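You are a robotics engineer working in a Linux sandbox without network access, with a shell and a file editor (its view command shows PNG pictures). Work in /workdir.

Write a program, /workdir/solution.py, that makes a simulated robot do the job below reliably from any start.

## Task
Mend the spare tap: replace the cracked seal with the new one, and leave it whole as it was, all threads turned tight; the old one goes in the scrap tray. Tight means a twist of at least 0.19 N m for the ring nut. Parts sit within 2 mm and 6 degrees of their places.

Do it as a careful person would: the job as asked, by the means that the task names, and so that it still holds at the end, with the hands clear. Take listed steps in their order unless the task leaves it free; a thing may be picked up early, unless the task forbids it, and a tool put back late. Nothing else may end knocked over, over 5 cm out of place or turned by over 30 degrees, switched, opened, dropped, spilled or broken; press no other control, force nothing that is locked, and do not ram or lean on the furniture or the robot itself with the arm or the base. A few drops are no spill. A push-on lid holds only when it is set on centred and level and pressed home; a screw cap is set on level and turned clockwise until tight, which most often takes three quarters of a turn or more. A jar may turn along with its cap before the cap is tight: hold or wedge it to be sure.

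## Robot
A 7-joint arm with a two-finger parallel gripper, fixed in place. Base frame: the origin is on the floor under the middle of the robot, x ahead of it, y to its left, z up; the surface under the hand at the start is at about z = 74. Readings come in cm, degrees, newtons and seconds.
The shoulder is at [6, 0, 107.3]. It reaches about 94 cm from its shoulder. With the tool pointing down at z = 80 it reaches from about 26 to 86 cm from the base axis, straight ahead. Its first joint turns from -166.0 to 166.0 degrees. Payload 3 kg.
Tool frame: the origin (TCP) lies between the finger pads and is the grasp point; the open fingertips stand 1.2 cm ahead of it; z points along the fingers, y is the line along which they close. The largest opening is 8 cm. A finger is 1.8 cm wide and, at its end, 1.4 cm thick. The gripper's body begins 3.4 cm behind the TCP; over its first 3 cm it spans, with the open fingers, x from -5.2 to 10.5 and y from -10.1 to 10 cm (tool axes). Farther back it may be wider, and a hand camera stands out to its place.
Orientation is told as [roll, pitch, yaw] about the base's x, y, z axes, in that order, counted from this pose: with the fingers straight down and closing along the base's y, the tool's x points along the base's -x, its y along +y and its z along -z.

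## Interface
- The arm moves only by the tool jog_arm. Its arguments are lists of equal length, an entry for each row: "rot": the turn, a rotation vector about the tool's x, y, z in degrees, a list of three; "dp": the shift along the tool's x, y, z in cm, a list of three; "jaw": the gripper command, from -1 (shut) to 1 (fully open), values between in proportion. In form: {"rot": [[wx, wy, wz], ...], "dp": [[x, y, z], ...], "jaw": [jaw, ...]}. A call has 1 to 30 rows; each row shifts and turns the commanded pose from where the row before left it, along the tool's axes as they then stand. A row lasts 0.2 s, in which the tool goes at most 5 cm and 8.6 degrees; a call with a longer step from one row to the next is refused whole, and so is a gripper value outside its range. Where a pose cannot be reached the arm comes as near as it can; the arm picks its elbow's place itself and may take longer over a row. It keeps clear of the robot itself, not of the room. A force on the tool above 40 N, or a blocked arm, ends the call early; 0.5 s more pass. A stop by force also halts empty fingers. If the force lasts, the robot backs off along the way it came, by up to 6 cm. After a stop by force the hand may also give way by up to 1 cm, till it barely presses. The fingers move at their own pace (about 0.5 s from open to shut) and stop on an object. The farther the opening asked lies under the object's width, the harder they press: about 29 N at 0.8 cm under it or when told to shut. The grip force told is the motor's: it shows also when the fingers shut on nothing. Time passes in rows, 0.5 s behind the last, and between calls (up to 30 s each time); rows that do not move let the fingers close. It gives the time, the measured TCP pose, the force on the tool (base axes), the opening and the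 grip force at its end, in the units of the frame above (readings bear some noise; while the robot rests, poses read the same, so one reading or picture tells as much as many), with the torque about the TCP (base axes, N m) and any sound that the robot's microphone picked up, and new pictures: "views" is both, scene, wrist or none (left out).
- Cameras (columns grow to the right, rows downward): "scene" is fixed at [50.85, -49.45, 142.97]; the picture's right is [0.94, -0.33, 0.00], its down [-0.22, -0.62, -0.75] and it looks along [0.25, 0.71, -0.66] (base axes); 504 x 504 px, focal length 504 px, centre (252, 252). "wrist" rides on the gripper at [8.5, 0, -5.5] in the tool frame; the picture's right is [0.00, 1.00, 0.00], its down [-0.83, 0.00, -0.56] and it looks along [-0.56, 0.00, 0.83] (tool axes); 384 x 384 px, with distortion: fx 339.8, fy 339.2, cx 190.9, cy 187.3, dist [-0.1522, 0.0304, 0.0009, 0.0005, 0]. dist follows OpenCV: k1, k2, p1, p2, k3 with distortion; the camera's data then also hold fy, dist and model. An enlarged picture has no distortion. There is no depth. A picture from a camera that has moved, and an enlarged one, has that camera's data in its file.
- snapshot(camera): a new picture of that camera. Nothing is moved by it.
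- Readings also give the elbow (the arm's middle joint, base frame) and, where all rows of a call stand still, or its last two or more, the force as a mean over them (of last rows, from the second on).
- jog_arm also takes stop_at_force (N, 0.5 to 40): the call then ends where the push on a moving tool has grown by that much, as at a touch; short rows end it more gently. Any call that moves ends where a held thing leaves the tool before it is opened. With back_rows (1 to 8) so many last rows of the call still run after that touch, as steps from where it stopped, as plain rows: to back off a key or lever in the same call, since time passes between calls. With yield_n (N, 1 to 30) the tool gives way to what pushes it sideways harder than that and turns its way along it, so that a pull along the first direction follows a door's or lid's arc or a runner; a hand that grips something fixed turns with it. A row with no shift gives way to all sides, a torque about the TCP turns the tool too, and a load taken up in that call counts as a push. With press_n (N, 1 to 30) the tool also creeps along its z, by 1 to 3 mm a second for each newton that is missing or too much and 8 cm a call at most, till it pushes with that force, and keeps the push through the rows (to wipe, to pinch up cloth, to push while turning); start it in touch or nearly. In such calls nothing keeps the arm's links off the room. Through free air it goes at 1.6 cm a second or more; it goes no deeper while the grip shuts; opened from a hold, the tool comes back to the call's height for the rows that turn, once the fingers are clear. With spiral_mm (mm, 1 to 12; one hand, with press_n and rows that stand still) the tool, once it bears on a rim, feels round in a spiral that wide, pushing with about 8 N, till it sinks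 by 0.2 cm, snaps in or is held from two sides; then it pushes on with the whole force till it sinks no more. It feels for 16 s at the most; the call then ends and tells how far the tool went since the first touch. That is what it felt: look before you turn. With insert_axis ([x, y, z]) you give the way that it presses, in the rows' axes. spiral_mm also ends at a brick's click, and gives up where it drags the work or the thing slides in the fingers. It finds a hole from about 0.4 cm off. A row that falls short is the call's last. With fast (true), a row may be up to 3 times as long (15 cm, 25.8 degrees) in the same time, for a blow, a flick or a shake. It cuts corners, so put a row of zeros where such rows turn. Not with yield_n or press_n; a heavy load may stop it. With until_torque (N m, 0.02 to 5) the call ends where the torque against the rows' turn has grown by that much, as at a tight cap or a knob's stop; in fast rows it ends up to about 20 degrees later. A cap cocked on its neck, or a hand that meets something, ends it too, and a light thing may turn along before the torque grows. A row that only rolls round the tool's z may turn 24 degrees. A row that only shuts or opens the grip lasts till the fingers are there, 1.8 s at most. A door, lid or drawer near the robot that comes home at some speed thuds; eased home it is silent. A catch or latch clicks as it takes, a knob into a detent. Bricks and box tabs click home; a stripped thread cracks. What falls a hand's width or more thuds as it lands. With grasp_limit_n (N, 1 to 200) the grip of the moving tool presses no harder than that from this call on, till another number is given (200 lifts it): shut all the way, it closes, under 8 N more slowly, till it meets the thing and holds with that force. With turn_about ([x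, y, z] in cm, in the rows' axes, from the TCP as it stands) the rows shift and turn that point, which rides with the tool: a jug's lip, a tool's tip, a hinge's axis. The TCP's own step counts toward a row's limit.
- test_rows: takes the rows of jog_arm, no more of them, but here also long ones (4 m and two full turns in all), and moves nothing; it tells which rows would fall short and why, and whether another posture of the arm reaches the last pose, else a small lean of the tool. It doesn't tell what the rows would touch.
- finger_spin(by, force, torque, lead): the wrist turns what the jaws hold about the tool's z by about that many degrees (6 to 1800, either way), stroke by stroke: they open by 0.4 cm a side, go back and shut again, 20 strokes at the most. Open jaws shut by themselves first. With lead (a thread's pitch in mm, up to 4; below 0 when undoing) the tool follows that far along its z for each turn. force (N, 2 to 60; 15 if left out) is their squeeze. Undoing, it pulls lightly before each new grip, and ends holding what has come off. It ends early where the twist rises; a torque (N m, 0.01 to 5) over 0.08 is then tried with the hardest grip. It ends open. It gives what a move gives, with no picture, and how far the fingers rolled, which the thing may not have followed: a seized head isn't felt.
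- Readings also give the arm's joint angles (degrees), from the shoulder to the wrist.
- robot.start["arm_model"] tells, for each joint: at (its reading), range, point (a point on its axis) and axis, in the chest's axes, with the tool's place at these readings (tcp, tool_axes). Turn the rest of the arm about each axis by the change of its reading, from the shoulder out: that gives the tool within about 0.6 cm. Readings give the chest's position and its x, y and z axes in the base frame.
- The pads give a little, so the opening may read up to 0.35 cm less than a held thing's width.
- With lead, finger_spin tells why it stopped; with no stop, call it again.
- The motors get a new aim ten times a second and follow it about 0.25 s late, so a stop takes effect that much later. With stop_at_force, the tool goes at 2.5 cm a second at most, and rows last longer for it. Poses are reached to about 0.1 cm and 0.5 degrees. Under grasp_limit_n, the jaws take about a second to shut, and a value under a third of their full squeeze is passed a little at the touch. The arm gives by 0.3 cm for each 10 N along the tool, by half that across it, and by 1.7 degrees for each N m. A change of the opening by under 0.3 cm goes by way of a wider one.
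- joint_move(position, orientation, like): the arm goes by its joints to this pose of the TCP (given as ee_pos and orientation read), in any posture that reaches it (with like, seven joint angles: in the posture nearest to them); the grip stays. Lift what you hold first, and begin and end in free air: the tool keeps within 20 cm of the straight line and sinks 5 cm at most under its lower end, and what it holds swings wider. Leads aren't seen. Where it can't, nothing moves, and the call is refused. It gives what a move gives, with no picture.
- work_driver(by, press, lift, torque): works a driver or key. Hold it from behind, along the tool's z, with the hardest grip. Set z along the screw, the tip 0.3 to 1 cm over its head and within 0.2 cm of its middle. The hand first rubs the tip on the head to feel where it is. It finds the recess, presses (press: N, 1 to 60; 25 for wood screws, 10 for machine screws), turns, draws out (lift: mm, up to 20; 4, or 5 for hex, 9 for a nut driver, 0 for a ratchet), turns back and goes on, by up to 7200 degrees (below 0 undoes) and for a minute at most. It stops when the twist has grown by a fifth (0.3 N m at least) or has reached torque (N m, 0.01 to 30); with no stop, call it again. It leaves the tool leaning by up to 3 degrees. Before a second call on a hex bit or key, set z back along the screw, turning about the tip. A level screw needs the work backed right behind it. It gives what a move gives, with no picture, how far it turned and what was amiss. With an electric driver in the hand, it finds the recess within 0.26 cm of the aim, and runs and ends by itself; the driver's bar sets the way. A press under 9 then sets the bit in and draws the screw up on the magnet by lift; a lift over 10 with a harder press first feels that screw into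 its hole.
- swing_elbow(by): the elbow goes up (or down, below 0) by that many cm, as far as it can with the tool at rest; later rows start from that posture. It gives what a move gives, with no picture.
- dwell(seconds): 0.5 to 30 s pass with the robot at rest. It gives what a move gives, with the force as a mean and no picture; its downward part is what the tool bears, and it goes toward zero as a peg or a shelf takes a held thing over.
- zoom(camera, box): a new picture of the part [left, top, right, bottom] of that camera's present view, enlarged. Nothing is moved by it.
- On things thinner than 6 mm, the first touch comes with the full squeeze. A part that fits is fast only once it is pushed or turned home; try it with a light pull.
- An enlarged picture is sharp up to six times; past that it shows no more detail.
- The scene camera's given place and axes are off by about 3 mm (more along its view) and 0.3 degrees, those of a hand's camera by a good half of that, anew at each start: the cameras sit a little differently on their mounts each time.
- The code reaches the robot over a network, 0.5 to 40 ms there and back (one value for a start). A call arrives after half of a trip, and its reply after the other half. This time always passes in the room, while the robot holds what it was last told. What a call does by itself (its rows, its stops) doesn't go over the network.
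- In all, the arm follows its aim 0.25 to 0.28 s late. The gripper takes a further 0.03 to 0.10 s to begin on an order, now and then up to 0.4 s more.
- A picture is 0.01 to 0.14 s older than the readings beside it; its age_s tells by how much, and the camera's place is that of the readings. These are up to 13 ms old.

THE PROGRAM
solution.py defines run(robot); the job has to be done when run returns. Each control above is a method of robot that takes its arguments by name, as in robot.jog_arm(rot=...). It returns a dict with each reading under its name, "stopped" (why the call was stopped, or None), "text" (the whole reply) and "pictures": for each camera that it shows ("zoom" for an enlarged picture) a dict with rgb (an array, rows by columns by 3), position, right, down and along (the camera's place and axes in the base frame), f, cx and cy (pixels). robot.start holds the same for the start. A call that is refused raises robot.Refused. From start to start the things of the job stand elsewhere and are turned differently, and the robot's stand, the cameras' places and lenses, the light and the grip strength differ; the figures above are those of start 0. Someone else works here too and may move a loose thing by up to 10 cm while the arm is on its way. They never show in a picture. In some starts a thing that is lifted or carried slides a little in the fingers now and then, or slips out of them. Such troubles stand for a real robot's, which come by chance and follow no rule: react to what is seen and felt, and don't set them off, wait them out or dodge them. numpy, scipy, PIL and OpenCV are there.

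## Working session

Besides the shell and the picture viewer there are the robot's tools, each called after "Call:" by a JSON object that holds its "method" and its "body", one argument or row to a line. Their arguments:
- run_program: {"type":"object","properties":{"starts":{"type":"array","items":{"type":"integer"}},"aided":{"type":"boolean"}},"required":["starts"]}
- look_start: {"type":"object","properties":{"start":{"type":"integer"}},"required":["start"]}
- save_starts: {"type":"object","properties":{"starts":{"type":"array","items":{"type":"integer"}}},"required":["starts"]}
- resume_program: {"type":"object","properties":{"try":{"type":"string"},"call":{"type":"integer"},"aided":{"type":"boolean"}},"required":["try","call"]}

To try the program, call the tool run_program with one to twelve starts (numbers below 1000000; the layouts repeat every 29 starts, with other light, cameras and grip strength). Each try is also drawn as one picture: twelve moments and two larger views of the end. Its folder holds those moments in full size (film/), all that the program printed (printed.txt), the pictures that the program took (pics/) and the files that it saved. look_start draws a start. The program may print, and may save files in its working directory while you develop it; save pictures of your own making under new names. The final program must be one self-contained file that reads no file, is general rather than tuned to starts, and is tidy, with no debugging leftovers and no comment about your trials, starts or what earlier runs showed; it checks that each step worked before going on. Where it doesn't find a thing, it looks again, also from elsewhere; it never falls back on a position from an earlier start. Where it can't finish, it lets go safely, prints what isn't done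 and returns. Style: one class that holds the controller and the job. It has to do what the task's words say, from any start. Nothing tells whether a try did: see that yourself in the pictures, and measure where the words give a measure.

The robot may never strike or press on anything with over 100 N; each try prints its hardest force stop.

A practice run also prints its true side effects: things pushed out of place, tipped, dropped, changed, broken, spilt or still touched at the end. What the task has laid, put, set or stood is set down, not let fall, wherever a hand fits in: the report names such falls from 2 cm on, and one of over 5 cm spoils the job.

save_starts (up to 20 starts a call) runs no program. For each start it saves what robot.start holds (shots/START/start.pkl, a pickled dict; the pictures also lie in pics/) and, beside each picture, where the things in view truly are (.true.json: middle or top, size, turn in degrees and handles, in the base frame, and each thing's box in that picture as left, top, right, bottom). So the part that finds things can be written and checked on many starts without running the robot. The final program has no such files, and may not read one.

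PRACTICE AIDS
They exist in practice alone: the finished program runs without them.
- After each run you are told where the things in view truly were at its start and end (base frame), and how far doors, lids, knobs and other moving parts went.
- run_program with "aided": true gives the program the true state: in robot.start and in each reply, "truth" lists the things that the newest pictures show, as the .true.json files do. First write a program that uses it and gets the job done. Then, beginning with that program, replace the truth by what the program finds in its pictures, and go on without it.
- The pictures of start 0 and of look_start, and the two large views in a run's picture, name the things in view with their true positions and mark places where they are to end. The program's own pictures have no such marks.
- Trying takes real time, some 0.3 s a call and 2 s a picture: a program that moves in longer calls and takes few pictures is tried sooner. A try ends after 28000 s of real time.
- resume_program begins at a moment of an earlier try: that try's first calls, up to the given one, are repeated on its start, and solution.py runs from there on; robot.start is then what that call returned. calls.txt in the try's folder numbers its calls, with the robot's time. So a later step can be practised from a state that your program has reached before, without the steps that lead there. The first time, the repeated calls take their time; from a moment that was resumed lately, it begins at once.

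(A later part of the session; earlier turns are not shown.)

```bash
cd /workdir && sed -n 476,900p src/e_class.py
```

```text
    def find_tap(self):
        self.poses, self.strange = {}, np.zeros((len(GRID), len(GRID)), np.float32)
        first = self.photo()
        self.clear_mast()
        for sweep in ((), (-20, 15, 50, 85)):
            plate = self.spot(self.overview(sweep) + [first, self.photo()])[1][0]
            views = self.overview(self.bearing(plate[0]) + np.array([-30, -5, 19]))
            tray, plates = self.spot(views)
            lever = tray and self.spot_lever(plates[:3])
            if lever:
                break
        else:
            raise RuntimeError('the tap and the scrap tray are not to be seen')
        self.poses = {'tray': tray, 'body': (at_height(lever[0], self.table), lever[1])}
        views.append(self.photo())
        self.calibrate()
        views.append(self.photo())
        self.poses.update({name: self.seat(name) for name in ('old seal', 'spout', 'nut', 'cover', 'lever')})
        self.track_plate(views[-1])
        self.survey = views

    def calibrate(self):
        """Finds the hand camera's mount and the height of the table from many views of the lever's dots."""
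        origin, axes = self.poses['body']
        bearing, self.mount, sightings = self.bearing(origin), np.zeros(6), []
        dots = origin + np.array([(0, -DOT_GAP / 2, DOTS_TOP), (0, DOT_GAP / 2, DOTS_TOP)]) @ axes.T
        for swing, outward, sideways, place in CALIBRATION_VIEWS:
            R = turn('z', bearing) @ turn('xy', (sideways, -outward)) @ hand(swing)
            p = dots.mean(axis=0) - R @ place
            if self.posture(p, R)[0] > 1:
                continue
            self.move(p, R, rest=4)
            view = self.close_up(dots.mean(axis=0), 2.2)
            seen = find_dots(view, dots.mean(axis=0), 2)
            if seen is not None:
                sightings.append((view, project(view, seen)))
        if len(sightings) < 5:
            raise RuntimeError("the lever's dots were seen too seldom")

        def misfit(x):
            errors = [x[6:] / (0.2, 0.2, 0.5, 0.2, 0.2, 0.2), [(np.linalg.norm(x[:3] - x[3:6]) - DOT_GAP) / 0.01]]
            for view, pixels in sightings:
                off = project(self.remounted(view, x[6:]), x[:6].reshape(2, 3)) - pixels
                errors.append(off.ravel() * np.linalg.norm(x[:3] - view['origin']) / view['focal'][0] / 0.015)
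            return np.concatenate(errors)

        fit = least_squares(misfit, np.r_[dots.ravel(), self.mount], loss='soft_l1', f_scale=2)
        if np.percentile(abs(fit.fun), 80) > 3:
            raise RuntimeError('the views of the lever do not agree')
        red, blue, self.mount = np.split(fit.x, [3, 6])
        self.table = (red[2] + blue[2]) / 2 - DOTS_TOP
        axes = turn('z', azimuth_of(blue - red) - 90)
        self.poses['body'] = at_height((red + blue) / 2 - LEVER_TOP * np.radians(LEVER_SAG) * axes[:, 0], self.table), axes

    def plan_room(self):
        """Finds the new seal, maps the room and keeps the places of the seals' moves free."""
        tap, tray = self.poses['body'][0], self.poses['tray'][0]
        views = self.survey[:3]
        for centre, swing in ((tray, 20), (tap, -30), (2 * tray - tap, 20), (None, 0)):
            pose = next(filter(None, map(self.spot_new_seal, views)), None)
            if pose:
                break
            if centre is None:
                raise RuntimeError('the new seal is not to be seen')
            self.look_from(centre, 48, swing)
            views = [self.photo()]
            self.survey += views
        self.poses['new seal'] = pose
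        self.map_room(self.survey)
        self.kept_free = [self.shaft_grip(), self.tray_grip(), self.table_grip('new seal')]

    def spot_new_seal(self, view):
        """The rough pose of the blue ring on the table, in a wide view; or None."""
        table = table_mask(view)
        for pose in search_outline([view], RING[::3], (self.poses['body'][0], LEVEL), LEVEL, (46, 46, 0, 0, 0, 0), (0.46,) * 6, 6):
            pose = search_outline([view], RING, pose, LEVEL, (0.5, 0.5, 0, 0, 0, 0), (0.1,) * 6)[0]
            lying = sample(table, project(view, pose[0] + circle(5, 0)[:, 0])).mean() > 0.3
            if lying and right_colour('new seal', view, face_of('new seal', pose)) > 0.35:
                return pose

    def track_plate(self, view):
        """Follows the tap if it has been pushed or turned. Returns whether its plate was seen."""
        old = self.poses['body']
        for reach, step, least in ((0.6, 0.15, 0.4), (12, 0.4, 0.55)):
            pose = search_outline([view], PLATE, old, LEVEL, (reach, reach, 0, 0, 0, 4 + 2 * reach), (step, step, 0, 0, 0, 2))[0]
            pose, share = fit_outline([view], unhidden(PLATE, view, pose, pose[0]), pose, LEVEL, (0.3, 0.3, 0, 0, 0, 2))
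            if share > least:
                self.shift_tap((pose[0] if np.linalg.norm(pose[0] - old[0]) > 0.5 else old[0], pose[1]))
                return True
        return False

    def shift_tap(self, pose):
        origin, axes = self.poses['body']
        spin = turn('z', azimuth_of(pose[1][:, 0]) - azimuth_of(axes[:, 0]))
        for name in [name for name in self.poses if self.on_tap(name)]:
            self.poses[name] = pose[0] + self.poses[name][0] - origin, spin @ self.poses[name][1]

    def inspect_tap(self, azimuth=None):
        """Hovers over the tap, measures where it stands and returns a close picture of it."""
        for attempt in range(3):
            origin = self.poses['body'][0]
            R = hand(self.bearing(origin) + 45 - 50 * attempt if azimuth is None or attempt else azimuth)
            self.travel(origin + 23 * UP, R)
            if not self.track_plate(self.photo()):
                self.look_from(origin, 42, 30 * attempt)
                self.track_plate(self.photo())
            elif np.linalg.norm(self.poses['body'][0] - origin) < 2:
                body = self.poses['body']
                view = self.close_up(body[0] + (DOTS_TOP if self.on_tap('lever') else 12.5) * UP, 4.5)
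                if not self.on_tap('lever'):
                    pose = search_outline([view], CORE, body, LEVEL, (0.6, 0.6, 0, 0, 0, 0), (0.05,) * 6)[0]
                    pose, share = fit_outline([view], STEM, pose, LEVEL, (0.2, 0.2, 0, 0, 0, 0))
                    if share > 0.6:
                        self.shift_tap(pose)
                return view
        raise RuntimeError('the tap is not to be seen')

    @staticmethod
    def lever_from_dots(view, origin, reach):
        """The pose of the lever, if its dots are seen, standing within reach of origin at its height."""
        dots = find_dots(view, origin + LEVER_TOP * UP, reach)
        if dots is not None:
            return at_height(dots.mean(axis=0), origin[2]), turn('z', azimuth_of(dots[1] - dots[0]) - 90)

    def recognise(self, name, view, pose, reach=1.5):
        """The pose of an upright part within reach of pose, at its height; or None."""
        if name == 'lever':
            found = self.lever_from_dots(view, pose[0], reach + 1)
            found = found and search_outline([view], LEVER, found, LEVEL, (0, 0, 0, 0, 0, 8), (0.03, 0, 0, 0, 0, 0.4))[0]
            return found and fit_outline([view], LEVER, found, LEVEL, (0.1, 0.1, 0, 0, 0, 1))[0]
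        edges = PARTS[name]['edges']
        found = search_outline([view], edges, pose, LEVEL, (reach, reach, 0, 0, 0, 0), (0.1,) * 6)[0]
        found, share = fit_outline([view], edges, found, LEVEL, (0.1, 0.1, 0, 0, 0, 0))
        if share > 0.65 and right_colour(name, view, face_of(name, found)) > 0.55:
            return found

    def recognise_on_tap(self, name, view):
        """The pose of a part if it is the topmost on the tap, in or over its seat; or None."""
        tap, (origin, axes) = self.poses['body'][0], self.seat(name)
        if name == 'lever':
            found = self.recognise(name, view, (origin, axes), 0.5)
            return found and (found[0] - LEVER_TOP * np.radians(LEVER_SAG) * found[1][:, 0], found[1] @ turn('y', LEVER_SAG))
        edges = unhidden(PARTS[name]['edges'], view, (origin, axes), tap)
        rise = 0.9 if name in ('nut', 'cover') else 0.2
        found = search_outline([view], edges, (origin + 2 / 3 * rise * UP, axes), LEVEL, (0, 0, rise, 0, 0, 0), (0.1,) * 6)[0]
        found, share = fit_outline([view], edges, found, LEVEL, (0.05, 0.05, 0.1, 0, 0, 0))
        face = placed(unhidden(circle(*PARTS[name]['face']), view, found, tap)[:, 0], found)
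        if share > (0.3 if 'seal' in name else 0.52) and right_colour(name, view, face) > 0.75:
            return found

    def new_things(self, view):
        """Places in a wide view where the table was bare and is so no more, with no known thing in the way."""
        covered, skin = np.uint8(~table_mask(view, 0.0015)), hand_points(self.width)[:16]
        known = [box for name, pose in self.poses.items() if name not in self.lost for box in corners_of(name, pose, 0.8)]
        for corners in known + [placed(skin[side * skin[:, 1] > 0], (self.p, self.R)) for side in (-1, 1)]:
            cv2.fillConvexPoly(covered, cv2.convexHull(project(view, corners).astype(np.int32)), 0)
        fresh = (to_map(view, covered, self.table + 1) > 0.5) & (distance_from(~self.bare) > 1)
        count, labels = cv2.connectedComponents(cv2.morphologyEx(np.uint8(fresh), cv2.MORPH_OPEN, np.ones((3, 3))))
        blobs = [GRID[np.argwhere(labels == label)] for label in range(1, count)]
        return [at_height(cv2.minAreaRect(np.float32(blob))[0], self.table) for blob in blobs if 6 < len(blob) * CELL ** 2 < 200]

    def examine(self, name, spot, reach, least):
        """Whether a lost part is seen lying, in any attitude, within reach of a spot."""
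        views = []
        for swing in (self.side, self.side + 80):
            self.look_from(spot, 28, swing)
            views.append(self.close_up(spot + UP, size_of(name) / 2 + reach))
        pose = best_match(name, views, [(spot, turn('xy', rest)) for rest in RESTS.get(name, [(0, 0)])], (reach, 0), least)
        if pose:
            self.poses[name] = pose
            self.lost.discard(name)
        return bool(pose)

    def hunt(self, name):
        """Looks for a part that is not where it was: round that place, on the tap's plate and in the tray, then farther off."""
        self.lose(name)
        last, tap, tray = (at_height(self.poses[thing][0], self.table) for thing in (name, 'body', 'tray'))
        around, tried = [tap + 25 * heading(self.bearing(tap) + aside) for aside in (180, 120, 240, 60, 300)], []
        for centre in [last] + [place for place in around if self.strange[cells(place)] < 15]:
            self.look_from(centre, 48, 20)
            self.litter = sorted(self.new_things(self.photo()), key=lambda spot: np.linalg.norm(spot - last))
            for spot in self.litter[:3]:
                if np.linalg.norm(spot[:2]) < 92 and all(np.linalg.norm(spot - other) > 3 for other in tried):
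                    tried.append(spot)
                    if self.examine(name, spot, 4, 0.35):
                        self.litter = [other for other in self.litter if other is not spot]
                        return
            if centre is last and any(self.examine(name, spot, 6, 0.42) for spot in (tray + 0.4 * UP, tap + PLATE_TOP * UP)):
                return
        self.side = {0: -35, -35: 25, 25: 0}[self.side]
        raise RuntimeError(f'the {name} is not to be seen')

    def aim_pipe(self, view, reach):
        """Measures which way the spout points, within reach degrees of what was thought."""
        pose = search_outline([view], PIPE, self.poses['spout'], LEVEL, (0, 0, 0, 0, 0, reach), (0.1, 0, 0, 0, 0, 1))[0]
        self.poses['spout'] = fit_outline([view], PIPE, pose, LEVEL, (0, 0, 0, 0, 0, 1))[0]

    def confirm(self, name):
        """Whether a loose part is seen near where it should be; its pose is then brought up to date."""
        view = self.close_up(self.poses[name][0] + BOXES[name][0][3] * UP, 5)
        found = self.recognise(name, view, self.poses[name])
        if found:
            self.poses[name] = found
            if name == 'spout':
                self.aim_pipe(view, 25)
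        return bool(found)

    def seen_on_tap(self, name):
        """Whether a part is the topmost on the tap; its pose is then brought up to date."""
        origin, axes = self.poses['body']
        first = azimuth_of(axes[:, 0]) + 180 if name == 'lever' else self.bearing(origin) + 45
        views = []
        for azimuth in (first, self.bearing(origin) - 20, self.bearing(origin) + 110):
            view = self.inspect_tap(azimuth)
            if 'seal' in name:
                view = self.close_up(self.seat(name)[0] + UP, 4.5)
            found = self.recognise_on_tap(name, view)
            if found:
                self.poses[name] = found
                if name == 'spout':
                    self.dressed = True
                    self.aim_pipe(self.photo(), 180)
                return True
            views.append(self.photo())
        return self.caught_on_tap(name, views[1:])

    def caught_on_tap(self, name, views):
        """Whether a part hangs on the tap at any height, maybe askew."""
        low, (origin, axes) = PARTS[name]['seat'], self.poses['body']
        half = (PARTS[name]['entry'] + 0.6 - low) / 2
        found = best_match(name, views, [(origin + (low + half) * UP, axes)], (0 if size_of(name) > 6 else 0.9, half), 0.35)
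        if found and np.linalg.norm((found[0] - origin)[:2]) < 1.5:
            self.poses[name] = found
            self.dressed &= name != 'spout'
            return True
        return False

    def locate(self, name):
        """Makes sure where a part is that was last known on the tap, or is lost."""
        if name not in self.lost and not self.on_tap(name):
            return
        near = np.linalg.norm((self.poses[name][0] - self.poses['body'][0])[:2]) < 8
        if not (near and self.seen_on_tap(name)):
            self.hunt(name)
        self.lost.discard(name)

    # ---- handling

    def come_down(self, name, p, R, without):
        """Brings the fingers straight down round a part."""
        gap = 1.5 if self.clearance(p, R, self.width, without) > 1.5 else 18
        self.move(p + min(self.p[2] - p[2], gap + BOXES[name][0][3]) * UP, R)
        self.settle(at_height(p, self.p[2]), R, 0.15)
        if self.feel(p, R, 8) and self.p[2] > p[2] + 0.2:
            self.balks.append((p, R))
            raise RuntimeError(f'the hand met something on its way down to the {name}')
        self.settle(p, R, 0.06)

    def grasp(self, name, p, R, without):
        self.open(8 if self.on_tap(name) and 'seal' in name else self.opening(name))
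        self.come_down(name, p, R, without)
        self.squeeze(PARTS[name]['squeeze'])
        self.take_hold(name)

    def check_width(self, name, width):
        self.grip = self.width
        if abs(self.width - width) > 0.35:
            raise RuntimeError(f'the fingers shut to {self.width:.1f} cm instead of on the {name}')

    def take_hold(self, name):
        self.check_width(name, PARTS[name]['width'])
        origin, axes = self.poses[name]
        if name not in ('lever', 'spout', 'cover'):
            axes = turn('z', azimuth_of(self.R[:, 1]) - 90)
        self.held, self.in_hand = name, (self.R.T @ (origin - self.p) * (1, 0, 1), self.R.T @ axes)

    def measure_hold(self):
        """Sees how the held part sits in the fingers."""
        name, pose = self.held, self.held_pose()
        edges = PARTS[name].get('held', PARTS[name]['edges'])
        view = self.photo() if name in ('lever', 'spout') else self.close_up(pose[0] + UP, 3.6)
        frame = turn('z', azimuth_of(self.R[:, 1]) - 90)
        spread, least = (0.1, 0.05, 0.3, 0.5, 2, name == 'lever'), 0.35
        if name != 'lever':
            found = search_outline([view], edges, pose, frame, (0.8, 0, 1.0, 0, 15, 0), (0.1, 0.1, 0.1, 0, 3, 0))[0]
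        elif abs(search_outline([view], DOTS, pose, frame, (0, 0.08, 1, 0, 0, 0), (0.04,) * 6)[0][0][2] - pose[0][2]) < 0.18:
            found, spread, least = pose, (0.005, 0.05, 0.005, 0.3, 0.1, 1), 0.15
        else:
            origin, axes = search_outline([view], DOTS, pose, frame, (1, 0.08, 1, 0, 0, 0), (0.04,) * 6)[0]
            top, axes = search_outline([view], shifted(LEVER, -LEVER_TOP * UP), (origin + LEVER_TOP * axes[:, 2], axes), frame,
                                       (0, 0, 0, 0, 20, 6), (0.03, 0, 0, 0, 0.5, 0.5))[0]
            found = top - LEVER_TOP * axes[:, 2], axes
        found, share = fit_outline([view], edges, found, frame, spread)
        if share < least:
            raise RuntimeError(f'the {name} is not seen as it should sit in the fingers')
        self.in_hand = self.R.T @ (found[0] - self.p), self.R.T @ found[1]

    def pick_up(self, name):
        """Takes a loose part from wherever it lies now, after setting it right if need be."""
        hunted = False
        for _ in range(10):
            if name in self.lost:
                self.hunt(name)
                hunted = True
            elif lean_of(self.poses[name][1]) > 135:
                self.turn_over(name)
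            elif lean_of(self.poses[name][1]) > 45:
                self.topple(name)
            elif name == 'spout' and not self.dressed:
                self.dress_spout()
            else:
                self.reach_for(name, hunted)
            if self.held:
                return
        raise RuntimeError(f'the {name} could not be picked up')

    def approach(self, name, p, R, opening):
        """Hovers over a grip on a loose part and returns True; but if the hand has no room there or
        cannot reach it, the part is moved aside instead."""
        if self.clearance(p, R, opening, (name,)) < 0 or self.overhung(name) or self.strain_at(p, R) == np.inf:
            self.move_aside(name)
            return False
        self.open(opening)
        self.travel(p + (8 if self.clearance(p + 8 * UP, R) > 1.5 else 18) * UP, R)
        return True

    def reach_for(self, name, hunted):
        """Looks at an upright part from over its grip and takes it if it is there. One just found
        by a hunt may lie too askew to be known from that one view."""
        p, R = self.table_grip(name)
        before = self.poses[name][0]
        if not self.approach(name, p, R, self.opening(name)):
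            return
        if not self.confirm(name) and not hunted:
            self.lose(name)
        elif np.linalg.norm(self.poses[name][0] - before) < 1:
            p, R = self.table_grip(name) if name in ('lever', 'spout') else (p + self.poses[name][0] - before, R)
            self.grasp(name, p, R, (name,))

    def held_height(self):
        return self.held_pose()[0][2] - self.table

    def slide_to(self, height, force, step):
        """Moves the held part up or down the tap, giving way sideways. Returns whether nothing stopped it."""
        for _ in range(5):
            if not self.feel(self.p + (height - self.held_height()) * UP, self.R, force, step):
                return True
            if not self.give_way():
                break
        return False

    def lift_off(self):
        """Draws the held part straight up until it is clear of the stem."""
        if self.held_height() < STEM_TOP + 0.5 and not any(self.slide_to(STEM_TOP + 1, 9, 0.5) for _ in range(3)):
            raise RuntimeError(f'the {self.held} sticks on the tap')

    def release(self, opening):
        """Opens the fingers and draws the hand up."""
        name, self.poses[self.held] = self.held, self.held_pose()
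        self.open(opening)
        self.move(self.p + 8 * UP, self.R, 2.2, rest=1)
        return name

    def park(self):
        """Sets the held part down on a free place of the table."""
        for _ in range(3):
            spot, axes = self.parking_place()
            p, R = self.tool_for((spot, axes))
            self.travel(p + 6 * UP, R)
            doubt = 2 if self.held == 'spout' and not self.dressed else 0.8
            if doubt < 1:
                self.measure_hold()
            p, R = self.tool_for((spot, axes))
            if not self.feel(p + doubt * UP, R, 5) and self.feel(p - doubt * UP, R, 4, 0.15):
                break
            self.strange = fill_hull(self.strange, spot + circle(6, 0)[:, 0], 11)
        else:
            raise RuntimeError(f'no free place was found for the {self.held}')
        name = self.release(self.opening(self.held))
        self.poses[name] = at_height(self.poses[name][0], self.table), turn('z', azimuth_of(axes[:, 0]))
        if doubt > 1 or not self.confirm(name):
            self.hunt(name)

    def lower_onto_tap(self, axes, depth):
        """Threads the held part over the shaft until its underside is depth over the table, or
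        rests on something that near to it. Where it catches, it is tried a little to the side."""
        part = PARTS[self.held]

        def tool_at(height, aside=(0, 0)):
            return self.tool_for((self.poses['body'][0] + axes @ (*aside, height), axes))

        self.travel(*tool_at(STEM_TOP + 2))
        self.measure_hold()
        self.settle(*tool_at(STEM_TOP + 0.8), 0.1)
        if part['entry'] < STEM_TOP and self.feel(*tool_at(part['entry'] + 0.6), 6, 0.4):
            raise RuntimeError(f'the {self.held} met the top of the tap')
        for aside in NUDGES:
            self.settle(*tool_at(part['entry'] + 0.4, aside))
            if self.slide_to(max(depth, part['entry'] - 2), 6, 0.2) and depth < part['entry'] - 2:
                self.give_way()
                self.slide_to(depth, 7, 0.4)
            if self.held_height() < depth + 0.3:
                return
            self.slide_to(part['entry'] + 0.6, 9, 0.5)
            self.measure_hold()
        self.dressed &= self.held != 'spout'
        raise RuntimeError(f'the {self.held} does not go down on the tap')

    def press_home(self, force, doubt=0.25):
        """Sets the held part, which is just over its seat, firmly down on it."""
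        seat, in_vain = PARTS[self.held]['seat'], 0
        while in_vain < 3:
            before = self.held_height()
            if self.slide_to(seat - 0.6 - doubt, force, 0.12):
                raise RuntimeError(f'no seat is felt under the {self.held}')
            if self.held_height() < seat + doubt:
                return
            in_vain += self.held_height() > before - 0.2
        raise RuntimeError(f'the {self.held} stands proud of its seat')

    # ---- setting fallen parts right

    def seize(self, name, p, R):
        """Takes a part in whatever attitude it lies. It counts as lost until it is seen again."""
        self.come_down(name, p, R, (name,))
```

```bash
cd /workdir && sed -n 901,1340p src/e_class.py
```

```text
        self.lose(name)
        self.squeeze(25)
        if self.width < 0.4:
            raise RuntimeError(f'the fingers shut on nothing instead of on the {name}')
        origin, axes = self.poses[name]
        self.held, self.grip, self.in_hand = name, self.width, (self.R.T @ (origin - self.p), self.R.T @ axes)

    def lay_out(self, poses, path):
        """Carries the held part to an open place, takes the tool along a path there and lets go. The
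        path, and the poses that the part goes through, are told from that place and may be turned."""
        name, plan = self.held, np.concatenate([placed(footprint(self.held), pose) for pose in poses])
        spins = [turn('z', swing) for swing in range(-180, 180, 30)]
        option, spot = self.roomy_place([(angle_between(spin, LEVEL) / 120, plan @ spin.T,
                                          [(spin @ p, spin @ R) for p, R in (path[0], path[-1])]) for spin in spins], True)
        (p, R), *onward = [(spot + spins[option] @ p, spins[option] @ R) for p, R in path]
        self.travel(p + 3 * UP, R)
        self.feel(p, R, 3, 0.2)
        self.squeeze(3)
        for p, R in onward:
            self.move(p, R, 1.0, spin=4)
        self.poses[name] = at_height(spot, self.table), LEVEL
        self.open(min(8.0, self.width + 2))
        self.move(self.p - 4 * self.R[:, 2], self.R, 1.0)

    def move_aside(self, name):
        """Moves a part out of a cramped or remote place, by any grip that there is room for."""
        (origin, axes), grips = self.poses[name], []
        outline = placed(SHAPES[name][:, 0], (origin, axes))
        for point, opening, skew in HOLDS.get(name, [((0, 0, 0.7), 6.7, 90)]):
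            centre, choices = placed(point, (origin, axes)), []
            for swing, tilt, lift in product(np.arange(0, 360, 22.5), (0, 22, 44), (0, 0.9)):
                R = side_hand(azimuth_of(axes[:, 0]) + swing, tilt)
                p = at_height(centre, max(centre[2] + lift, self.table + 0.2 + hand_depth(R, opening)))
                if abs(wrap(2 * swing)) <= 2 * skew and not (tilt and inside_hand((outline - p) @ R)):
                    choices.append((tilt / 30 + lift, p, R))
            grips.append((*self.roomiest(choices, opening, (name,)), opening))
        grips = [grip for grip in grips if self.strain_at(*grip[:2]) < np.inf]
        if not grips:
            raise RuntimeError(f'the {name} lies out of reach')
        p, R, opening = max(grips, key=lambda grip: min(self.clearance(*grip, (name,)), 0.7) - grip[1][2, 2])
        room = self.clearance(p, R, opening, (name,))
        if (room < 0.5 or self.overhung(name)) and self.swivel_from(name):
            return
        if room < -MAP_MARGIN:
            raise RuntimeError(f'the {name} lies where the hand cannot get at it')
        self.open(opening)
        self.travel(p + 18 * UP, R)
        self.seize(name, p, R)
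        pose = rolling(name, (np.zeros(3), axes), UP, 0)[0]
        p, R = self.tool_for(pose)
        self.lay_out([pose], [(at_height(p, max(p[2] - 0.8, hand_depth(R, opening))), R)])

    def angle_on_tap(self, vector):
        return wrap(azimuth_of(vector) - azimuth_of(self.poses['body'][1][:, 0]))

    def pipe_path(self, start, goal):
        """The least strain, and the tool poses, with which the hand straddles the far end of the pipe and
        swings it from one angle from the tap's front to another."""
        origin, axes = self.poses['body']
        azimuths = azimuth_of(axes[:, 0]) + np.linspace(start, goal, 2 + int(abs(goal - start) / 12))
        paths = [[(origin + 11.2 * heading(azimuth) + 10.5 * UP, attitude(azimuth + 180, 30)) for azimuth in azimuths]
                 for attitude in (hand, side_hand)]
        return min(((self.strain_along(path), path) for path in paths), key=lambda found: found[0])

    def swivel(self, goal):
        """Swings the spout on the tap to an angle from its front, with the pipe loosely between the fingers."""
        tap, origin = self.poses['body'][0], self.poses['spout'][0]
        for _ in range(5):
            self.look_from(placed((7, 0, 4), self.poses['spout']), 28)
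            self.aim_pipe(self.photo(), 60)
            start = self.angle_on_tap(self.poses['spout'][1][:, 0])
            if abs(goal - start) < (10 if goal else 3):
                return
            (p, R), *onward = self.pipe_path(start, goal + np.sign(goal - start))[1]
            self.open(self.opening('spout'))
            self.travel(at_height(p, self.table + 22), R)
            self.come_down('spout', p, R, ('body',))
            self.open(PARTS['spout']['width'] + 0.4)
            for p, R in onward:
                if self.feel(p, R, 5) or np.linalg.norm(self.p - p) > 0.4:
                    break
            self.poses['spout'] = origin, turn('z', azimuth_of(self.p - tap))
            self.open(self.opening('spout'))
        raise RuntimeError('the spout does not swivel')

    def swivel_from(self, name):
        """Swings the spout away from over a fallen part. Returns whether it could."""
        gap = np.linalg.norm((self.poses[name][0] - placed((9, 0, 0), self.poses['spout']))[:2])
        if name == 'spout' or not self.on_tap('spout') or gap > 12:
            return False
        now = self.angle_on_tap(self.poses['spout'][1][:, 0])
        part = self.angle_on_tap(self.poses[name][0] - self.poses['body'][0])
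        for goal in sorted(part + np.array([-90, 90, -65, 65]), key=lambda goal: abs(goal) - 2 * abs(goal - part)):
            if abs(goal) < 120 and abs(goal - part) > abs(now - part) + 20:
                strain, path = self.pipe_path(now, goal)
                if strain < 1 and all(self.clearance(p, R, without=('body',)) > 0 for p, R in path):
                    self.swivelled = True
                    self.swivel(goal)
                    return True
        return False

    def turn_over(self, name):
        """Rights a part that lies upside down: as far as it can by the hand's own lean, and the rest
        by tipping it over its edge on the table while it pivots between the pads."""
        (origin, axes), (height, pivot, back, ahead) = self.poses[name], TURNING[name]
        bearings = [azimuth_of(axes[:, 0])] if name == 'lever' else self.bearing(origin) + np.arange(-120, 121, 30)
        choices = []
        for R in (hand(bearing, back) for bearing in bearings):
            p = origin + height * axes[:, 2] - R @ pivot
            choices.append((0, p - R[:, 2] * max(0, self.table + 0.2 + hand_depth(R, 8) - p[2]), R))
        p, R = self.roomiest(choices, self.opening(name), (name,))
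        if not self.approach(name, p, R, self.opening(name)):
            return
        self.seize(name, p, R)
        axis, pivot = R[:, 1], placed(height * UP, self.in_hand) * (1, 0, 1)
        poses = rolling(name, (np.zeros(3), turn_about(axis, back + ahead) @ axes), axis, 150 - back - ahead)
        path = []
        for pose, lean in zip(poses, np.linspace(ahead, 45, len(poses))):
            R = turn_about(axis, back + lean) @ self.R
            p = placed(height * UP, pose) - R @ pivot
            path.append((at_height(p, max(p[2] - 0.15, hand_depth(R, self.width) + 0.2)), R))
        self.lay_out([poses[0], poses[-1]], path)

    def topple(self, name):
        """Tips a part that lies on its side onto its base, by pressing lightly on its top and dragging that along."""
        (origin, axes), (_, _, radius, length) = self.poses[name], BOXES[name][0]
        forth = heading(azimuth_of(-axes[:, 2]))
        top = origin + (0.9 - 0.42 * length) * forth + (radius + 1.2) * UP
        p, R = self.roomiest([(0, top, hand(azimuth_of(side * forth))) for side in (-1, 1)], 0, (name,))
        sweep = placed(footprint(name), (origin + radius * forth, turn_about(np.cross(UP, forth), 90) @ axes))
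        if self.heights((name,))[cells(sweep)].any() or self.clearance(p + 2 * radius * forth, R, 0, (name,)) < 0:
            self.move_aside(name)
        elif self.approach(name, p, R, 0):
            self.lose(name)
            if self.feel(p - UP, R, 2, 0.3):
                self.line(self.p + 1.8 * radius * forth, R, 0.16, eased=False, press_n=3)
            self.move(self.p + 6 * UP, R, 2.2)

    def dress_spout(self):
        """Sees to it that the glide ring lies squarely on the spout, which stands on the table. The fingers
        shut round its top from several sides: that centres the ring, and tells by its width whether it is there."""
        origin, axes = self.poses['spout']
        p, azimuth = origin + 5.1 * UP, azimuth_of(axes[:, 0])
        azimuth += 180 * (abs(wrap(azimuth - self.bearing(origin) - 45)) > 90)
        turns, widths = [hand(azimuth + swing) for swing in (45, -45, 0, 45, -45)], []
        if min(self.clearance(p, R, without=('spout',)) for R in turns[:3]) < 0 or lean_of(axes) > 3 or origin[2] > self.table + 0.3:
            self.move_aside('spout')
            return
        self.open()
        self.travel(p + 8 * UP, turns[0])
        self.come_down('spout', p, turns[0], ('spout',))
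        for R in turns:
            self.move(p, R)
            self.squeeze(15)
            widths.append(self.width)
            self.open()
        self.move(p + 8 * UP, self.R, 2.2)
        self.dressed = np.median(widths) > PARTS['glide ring']['width'] - 0.1
        if not self.dressed:
            self.fetch_glide_ring()

    def fetch_glide_ring(self):
        """Finds the glide ring, which has come off the spout, and lays it on again."""
        top = self.poses['spout'][0] + 5 * UP
        self.poses['glide ring'] = self.poses['spout']
        self.lose('glide ring')
        self.pick_up('glide ring')
        pose = top, turn('z', self.bearing(top) + 45)
        p, R = self.tool_for(pose)
        self.travel(p + 3 * UP, R)
        self.measure_hold()
        p, R = self.tool_for(pose)
        self.settle(p + UP, R)
        if not self.feel(p - 0.6 * UP, R, 3, 0.15):
            raise RuntimeError('the spout is not felt under the glide ring')
        self.lose(self.release(7))

    # ---- the nut

    def twist(self, angle, lead, step=24, **options):
        """Lets the fingers move, then rolls the tool, clockwise from above if angle is positive."""
        count = max(1, int(np.ceil(abs(angle) / step)))
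        parts = np.r_[0, np.full(count, angle / count)]
        return self.jog(np.outer(parts, UP), np.outer(parts * lead / 360, UP), **options)

    def roll_of_hand(self):
        """The hand's turn from the arm's bearing, counted through the wrist's own range."""
        return wrap(azimuth_of(self.R[:, 1]) - 90 - self.bearing(self.p) - sum(STROKE) / 2) + sum(STROKE) / 2

    def reach_back(self, roll):
        """Opens the fingers and rolls them round the nut to a new turn."""
        self.jaw = 0.5
        self.twist(self.roll_of_hand() - roll, 0)
        nut = self.poses['nut'][0]
        self.move(at_height(nut, max(nut[2], self.seat('nut')[0][2]) + PARTS['nut']['grasp'][2]), hand(self.bearing(nut) + roll))

    def turn_nut(self, angle, force, lead=PITCH, **options):
        """Grips and turns the nut and keeps count of its height. Returns whether it went all the way."""
        before, self.jaw = self.roll_of_hand(), -1.0
        done = self.twist(angle, lead, grasp_limit_n=force, **options)
        self.check_width('nut', PARTS['nut']['width'])
        origin, axes = self.poses['nut']
        self.poses['nut'] = origin + (self.roll_of_hand() - before) / 360 * PITCH * UP, axes
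        return done

    def nut_is_free(self):
        """Gives the nut a light pull."""
        p, R = self.p, self.R
        self.squeeze(25)
        self.give_way()
        if self.feel(self.p + 0.7 * UP, R, 6, 0.1):
            self.move(p, R)
            return False
        self.poses['nut'] = self.poses['nut'][0] + self.p - p, self.poses['nut'][1]
        return True

    def unscrew_nut(self):
        self.held = None
        for stroke in range(16):
            self.reach_back(STROKE[0])
            if not self.turn_nut(STROKE[0] - STROKE[1], 200 if stroke < 2 else 15):
                raise RuntimeError(f"the hand was stopped while undoing the nut ({self.reply['stopped']})")
            if self.poses['nut'][0][2] > self.seat('nut')[0][2] + 0.98 and self.nut_is_free():
                self.take_hold('nut')
                return
        raise RuntimeError('the nut does not come off its thread')

    def screw_on_nut(self):
        """Runs the nut down its thread and turns it tight."""
        for stroke in range(16):
            if not self.turn_nut(self.roll_of_hand() - STROKE[0], 15, until_torque=0.12) and self.tighten_nut():
                return
            self.reach_back(STROKE[1])
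        raise RuntimeError('the nut does not come tight')

    def tighten_nut(self):
        """Turns on with the hardest grip. Returns whether the nut bore well over the twist asked for."""
        self.reach_back(STROKE[1] - 60)
        self.squeeze(200)
        slack, borne = self.reply['torque'][2], 0
        for _ in range(14):
            self.turn_nut(6, 200, lead=0, step=3)
            twist = self.reply['torque'][2] - slack
            borne += twist > 1.25 * TIGHT
            if twist > 2.2 * TIGHT or borne >= 5:
                return True
        return False

    # ---- the steps of the job

    def fetch(self, name):
        """Takes a part in hand: off the tap, where it is the topmost, or from wherever else it is."""
        if not self.on_tap(name):
            return self.pick_up(name)
        origin, axes = self.poses[name]
        if 'seal' in name:
            if self.seated(name):
                self.poses[name] = self.seat(name)
            p, R = self.shaft_grip()
            p = p + self.poses[name][0] - self.seat(name)[0]
            self.open()
            self.travel(p + 16 * UP, R)
        elif name == 'spout':
            p, R = self.table_grip(name)
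            self.travel(p + 13 * UP, R)
        elif name == 'lever':
            p, R = placed(PARTS[name]['grasp'], (origin, axes)), hand(azimuth_of(axes[:, 0]) + 180)
            self.travel(at_height(p, self.p[2]), R)
        else:
            p, R = origin + PARTS[name]['grasp'], hand(azimuth_of(self.R[:, 1]) - 90)
        self.grasp(name, p, R, ('body',))
        if name == 'nut':
            self.unscrew_nut()
        self.lift_off()

    def take_off(self, name):
        """Takes the topmost part off the tap and lays it on the table."""
        self.locate(name)
        self.fetch(name)
        self.park()

    def scrap_old_seal(self):
        name = 'old seal'
        self.locate(name)
        if self.in_tray(name):
            return
        self.fetch(name)
        for _ in range(3):
            p, R = self.tray_grip()
            self.travel(p + 17 * UP, R)
            if self.follow_tray() < 1.5:
                break
        self.measure_hold()
        R = self.R
        p = self.poses['tray'][0] + 2.4 * UP - R @ (self.in_hand[0] + self.in_hand[1][:, 2] / 2)
        self.move(p + 5 * UP, R)
        if self.feel(p + 0.6 * UP, R, 5) or not self.feel(p - 1.8 * UP, R, 2.5, 0.15):
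            raise RuntimeError('the floor of the tray was not felt where it should be')
        self.release(6.3)
        self.poses[name] = at_height(self.poses[name][0], self.table + 0.4), LEVEL
        if not self.confirm(name):
            self.hunt(name)
        if not self.in_tray(name):
            raise RuntimeError('the old seal does not lie in the tray')

    def in_tray(self, name):
        origin, axes = self.poses['tray']
        return np.all(abs((self.poses[name][0] - origin) @ axes) < (4.5, 3.5, 1.5))

    def follow_tray(self):
        """Finds the tray from where the hand is, or else from higher up. Returns how far it has moved."""
        old = self.poses['tray']
        for distance in (0, 45, 55):
            if distance:
                self.rise(self.table + distance - 12)
            view = self.photo()
            for reach, spin in ((1.6, 12), (12, 45)):
                pose = search_outline([view], TRAY[::2], old, LEVEL, (reach, reach, 0, 0, 0, spin), (0.4, 0.4, 0, 0, 0, 4))[0]
                pose, share = fit_outline([view], TRAY, pose, LEVEL, (0.3, 0.3, 0, 0, 0, 2))
                r, g, b = sample(log_colour(view, 1), project(view, rectangle(10, 8, 1, 10)[:, 0] @ pose[1].T + pose[0])).T
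                if share > 0.35 and np.mean(r - g > 0.5) > 0.55:
                    self.poses['tray'] = pose
                    return np.linalg.norm(pose[0] - old[0])
        raise RuntimeError('the scrap tray is not to be seen')

    def fit_new_seal(self):
        """The seal can be picked off the table only with a steep hand and seated only with a level
        one, so the hand swings round it, lightly held, once the shaft keeps it upright."""
        name = 'new seal'
        self.locate(name)
        if self.on_tap(name) and not self.seated(name):
            self.take_off(name)
        if not self.on_tap(name):
            self.inspect_tap()
            self.pick_up(name)
            level = self.shaft_grip()[1]
            azimuth = azimuth_of(level[:, 2])
            self.lower_onto_tap(turn('z', azimuth + 180), 9.6)
            centre = self.held_pose()[0] + UP / 2
            pivot = self.R.T @ (centre - self.p)
            self.squeeze(4)
            for tilt in (55, 66, 78, 70):
                R = side_hand(azimuth, tilt)
                self.move(centre - R @ pivot, R, spin=4)
            self.squeeze(8)
            self.in_hand = pivot - R.T @ UP / 2, R.T @ turn('z', azimuth + 180)
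            self.give_way()
            self.slide_to(PARTS[name]['seat'] + 1, 6, 0.3)
            self.press_home(3, 0.9)
            self.release(8)
        self.check_seated(name)

    def put_on(self, name):
        """Takes a part from the table and sets it in its seat; one left on the tap by a failed attempt comes off first."""
        self.locate(name)
        if self.on_tap(name) and (name == 'nut' or not self.seated(name)):
            self.take_off(name)
        if not self.on_tap(name):
            self.pick_up(name)
            (origin, axes), turned = self.poses['body'], turn('z', azimuth_of(self.held_pose()[1][:, 0]))
            if name == 'nut':
                self.lower_onto_tap(turn('z', self.bearing(origin) + 135), 12.3)
                self.poses[name], self.held = self.held_pose(), None
                self.screw_on_nut()
                self.take_hold(name)
            else:
                if name == 'cover' and angle_between(turned, axes) > 65:
                    axes = turned       # it is round, and not worth a long swing of the wrist
                self.lower_onto_tap(axes, PARTS[name]['seat'] + 0.3)
                self.press_home(7)
            self.release(self.opening(name))
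        self.check_seated(name)

    def seated(self, name):
        (origin, axes), (place, square) = self.poses[name], self.seat(name)
        if name in ('lever', 'spout') and abs(wrap(azimuth_of(axes[:, 0]) - azimuth_of(square[:, 0]))) > 5:
            return False
        return abs(origin[2] - place[2]) < 0.45 and (name != 'spout' or self.dressed)

    def check_seated(self, name):
        if not self.seen_on_tap(name):
            raise RuntimeError(f'the {name} is not seen on the tap')
        if not self.seated(name):
            raise RuntimeError(f'the {name} does not sit as it should')

    def clear_hand(self):
        """Lays down whatever is held and lifts the open hand out of the work."""
        try:
            if self.held and self.held not in self.lost:
                if np.linalg.norm((self.held_pose()[0] - self.poses['body'][0])[:2]) < 2:
                    self.lift_off()
                self.park()
        except RuntimeError as trouble:
            print(f'While emptying the hand: {trouble}')
        if self.held:
            self.lose(self.held)
            self.poses[self.held], self.held = self.held_pose(), None
            self.feel(at_height(self.p, self.table + hand_depth(self.R, 8) + 0.2), self.R, 4, 0.3)
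        self.open(min(8.0, self.width + 2.5))
        with suppress(RuntimeError):
            self.rise(self.table + 24)

    def steps(self):
        steps = [('find the tap', self.find_tap), ('look the table over', self.plan_room)]
        steps += [(f'take off the {name}', partial(self.take_off, name)) for name in ('lever', 'cover', 'nut', 'spout')]
        steps += [('put the old seal in the tray', self.scrap_old_seal), ('fit the new seal', self.fit_new_seal)]
        steps += [(f'put back the {name}', partial(self.put_on, name)) for name in ('spout', 'nut', 'cover', 'lever')]
        return steps + [('see that the spout points to the front', partial(self.swivel, 0))]

    def work(self):
        steps = self.steps()
        for index, (words, step) in enumerate(steps):
            for attempt in range(ATTEMPTS):
                try:
                    if attempt and index > 1:
                        self.inspect_tap()
                    step()
                    if self.swivelled:
                        self.swivel(0)
                        self.swivelled = False
                    break
                except (RuntimeError, ValueError, self.robot.Refused) as trouble:
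                    print(f'Trying to {words}: {trouble}')
                    self.clear_hand()
            else:
                print('Not done: ' + '; '.join(words for words, _ in steps[index:]))
                return
        self.clear_hand()
        print('The tap is whole again with its new seal, and the old seal lies in the tray.')


def run(robot):
    TapMender(robot).work()
```

```bash
cd /workdir && head -c 600 runs/062_start3004/calls.txt; echo; sed -n 36,62p runs/062_start3004/calls.txt | cut -c1-220; ls runs/062_start3004/pics | head -50 | tr '\n' ' '
```

```text
1 0.0 s snapshot
2 0.1 s snapshot
3 0.1 s snapshot
4 2.2 s joint_move
5 3.4 s jog_arm
6 3.4 s snapshot
7 4.9 s joint_move
8 6.0 s jog_arm
9 6.0 s snapshot
10 7.4 s joint_move
11 8.6 s jog_arm
12 8.6 s snapshot
13 8.6 s snapshot
14 12.3 s joint_move
15 13.4 s jog_arm
16 13.4 s zoom
17 13.9 s snapshot
18 16.2 s jog_arm
19 16.3 s zoom
20 19.9 s jog_arm
21 19.9 s zoom
22 23.2 s jog_arm
23 23.2 s zoom
24 26.6 s jog_arm
25 26.6 s zoom
26 30.4 s jog_arm
27 30.4 s zoom
28 33.7 s jog_arm
29 33.8 s zoom
30 37.4 s jog_arm
31 37.4 s zoom
32 39.8 s jog_arm
33 39.8 s zoom
34 40.2 s snapshot
35 44.9 s jog_ar
36 48.4 s joint_move
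37 49.6 s jog_arm
38 49.6 s snapshot
39 49.7 s zoom
40 51.2 s jog_arm
41 52.1 s jog_arm
42 52.9 s jog_arm
43 55.2 s jog_arm
44 55.9 s jog_arm
45 57.3 s jog_arm
46 59.0 s jog_arm
47 60.5 s jog_arm
48 63.7 s jog_arm
49 64.7 s jog_arm
50 65.4 s jog_arm
51 66.1 s jog_arm
52 68.3 s joint_move
53 69.4 s jog_arm
54 69.4 s snapshot
55 69.5 s zoom
56 70.4 s jog_arm
57 71.7 s joint_move
58 72.8 s jog_arm
59 72.9 s snapshot
60 74.8 s joint_move
61 75.9 s jog_arm
62 75.9 s zoom
000_scene.json 000_scene.png 000_wrist.json 000_wrist.png 001_wrist.json 001_wrist.png 002_scene.json 002_scene.png 003_wrist.json 003_wrist.png 006_wrist.json 006_wrist.png 010_wrist.json 010_wrist.png 013_wrist.json 013_wrist.png 014_scene.json 014_scene.png 017_zoom.json 017_zoom.png 018_wrist.json 018_wrist.png 021_zoom.json 021_zoom.png 024_zoom.json 024_zoom.png 026_zoom.json 026_zoom.png 029_zoom.json 029_zoom.png 031_zoom.json 031_zoom.png 034_zoom.json 034_zoom.png 036_zoom.json 036_zoom.png 039_zoom.json 039_zoom.png 040_wrist.json 040_wrist.png 045_wrist.json 045_wrist.png 046_zoom.json 046_zoom.png 065_wrist.json 065_wrist.png 066_zoom.json 066_zoom.png 070_wrist.json 070_wrist.png 
```

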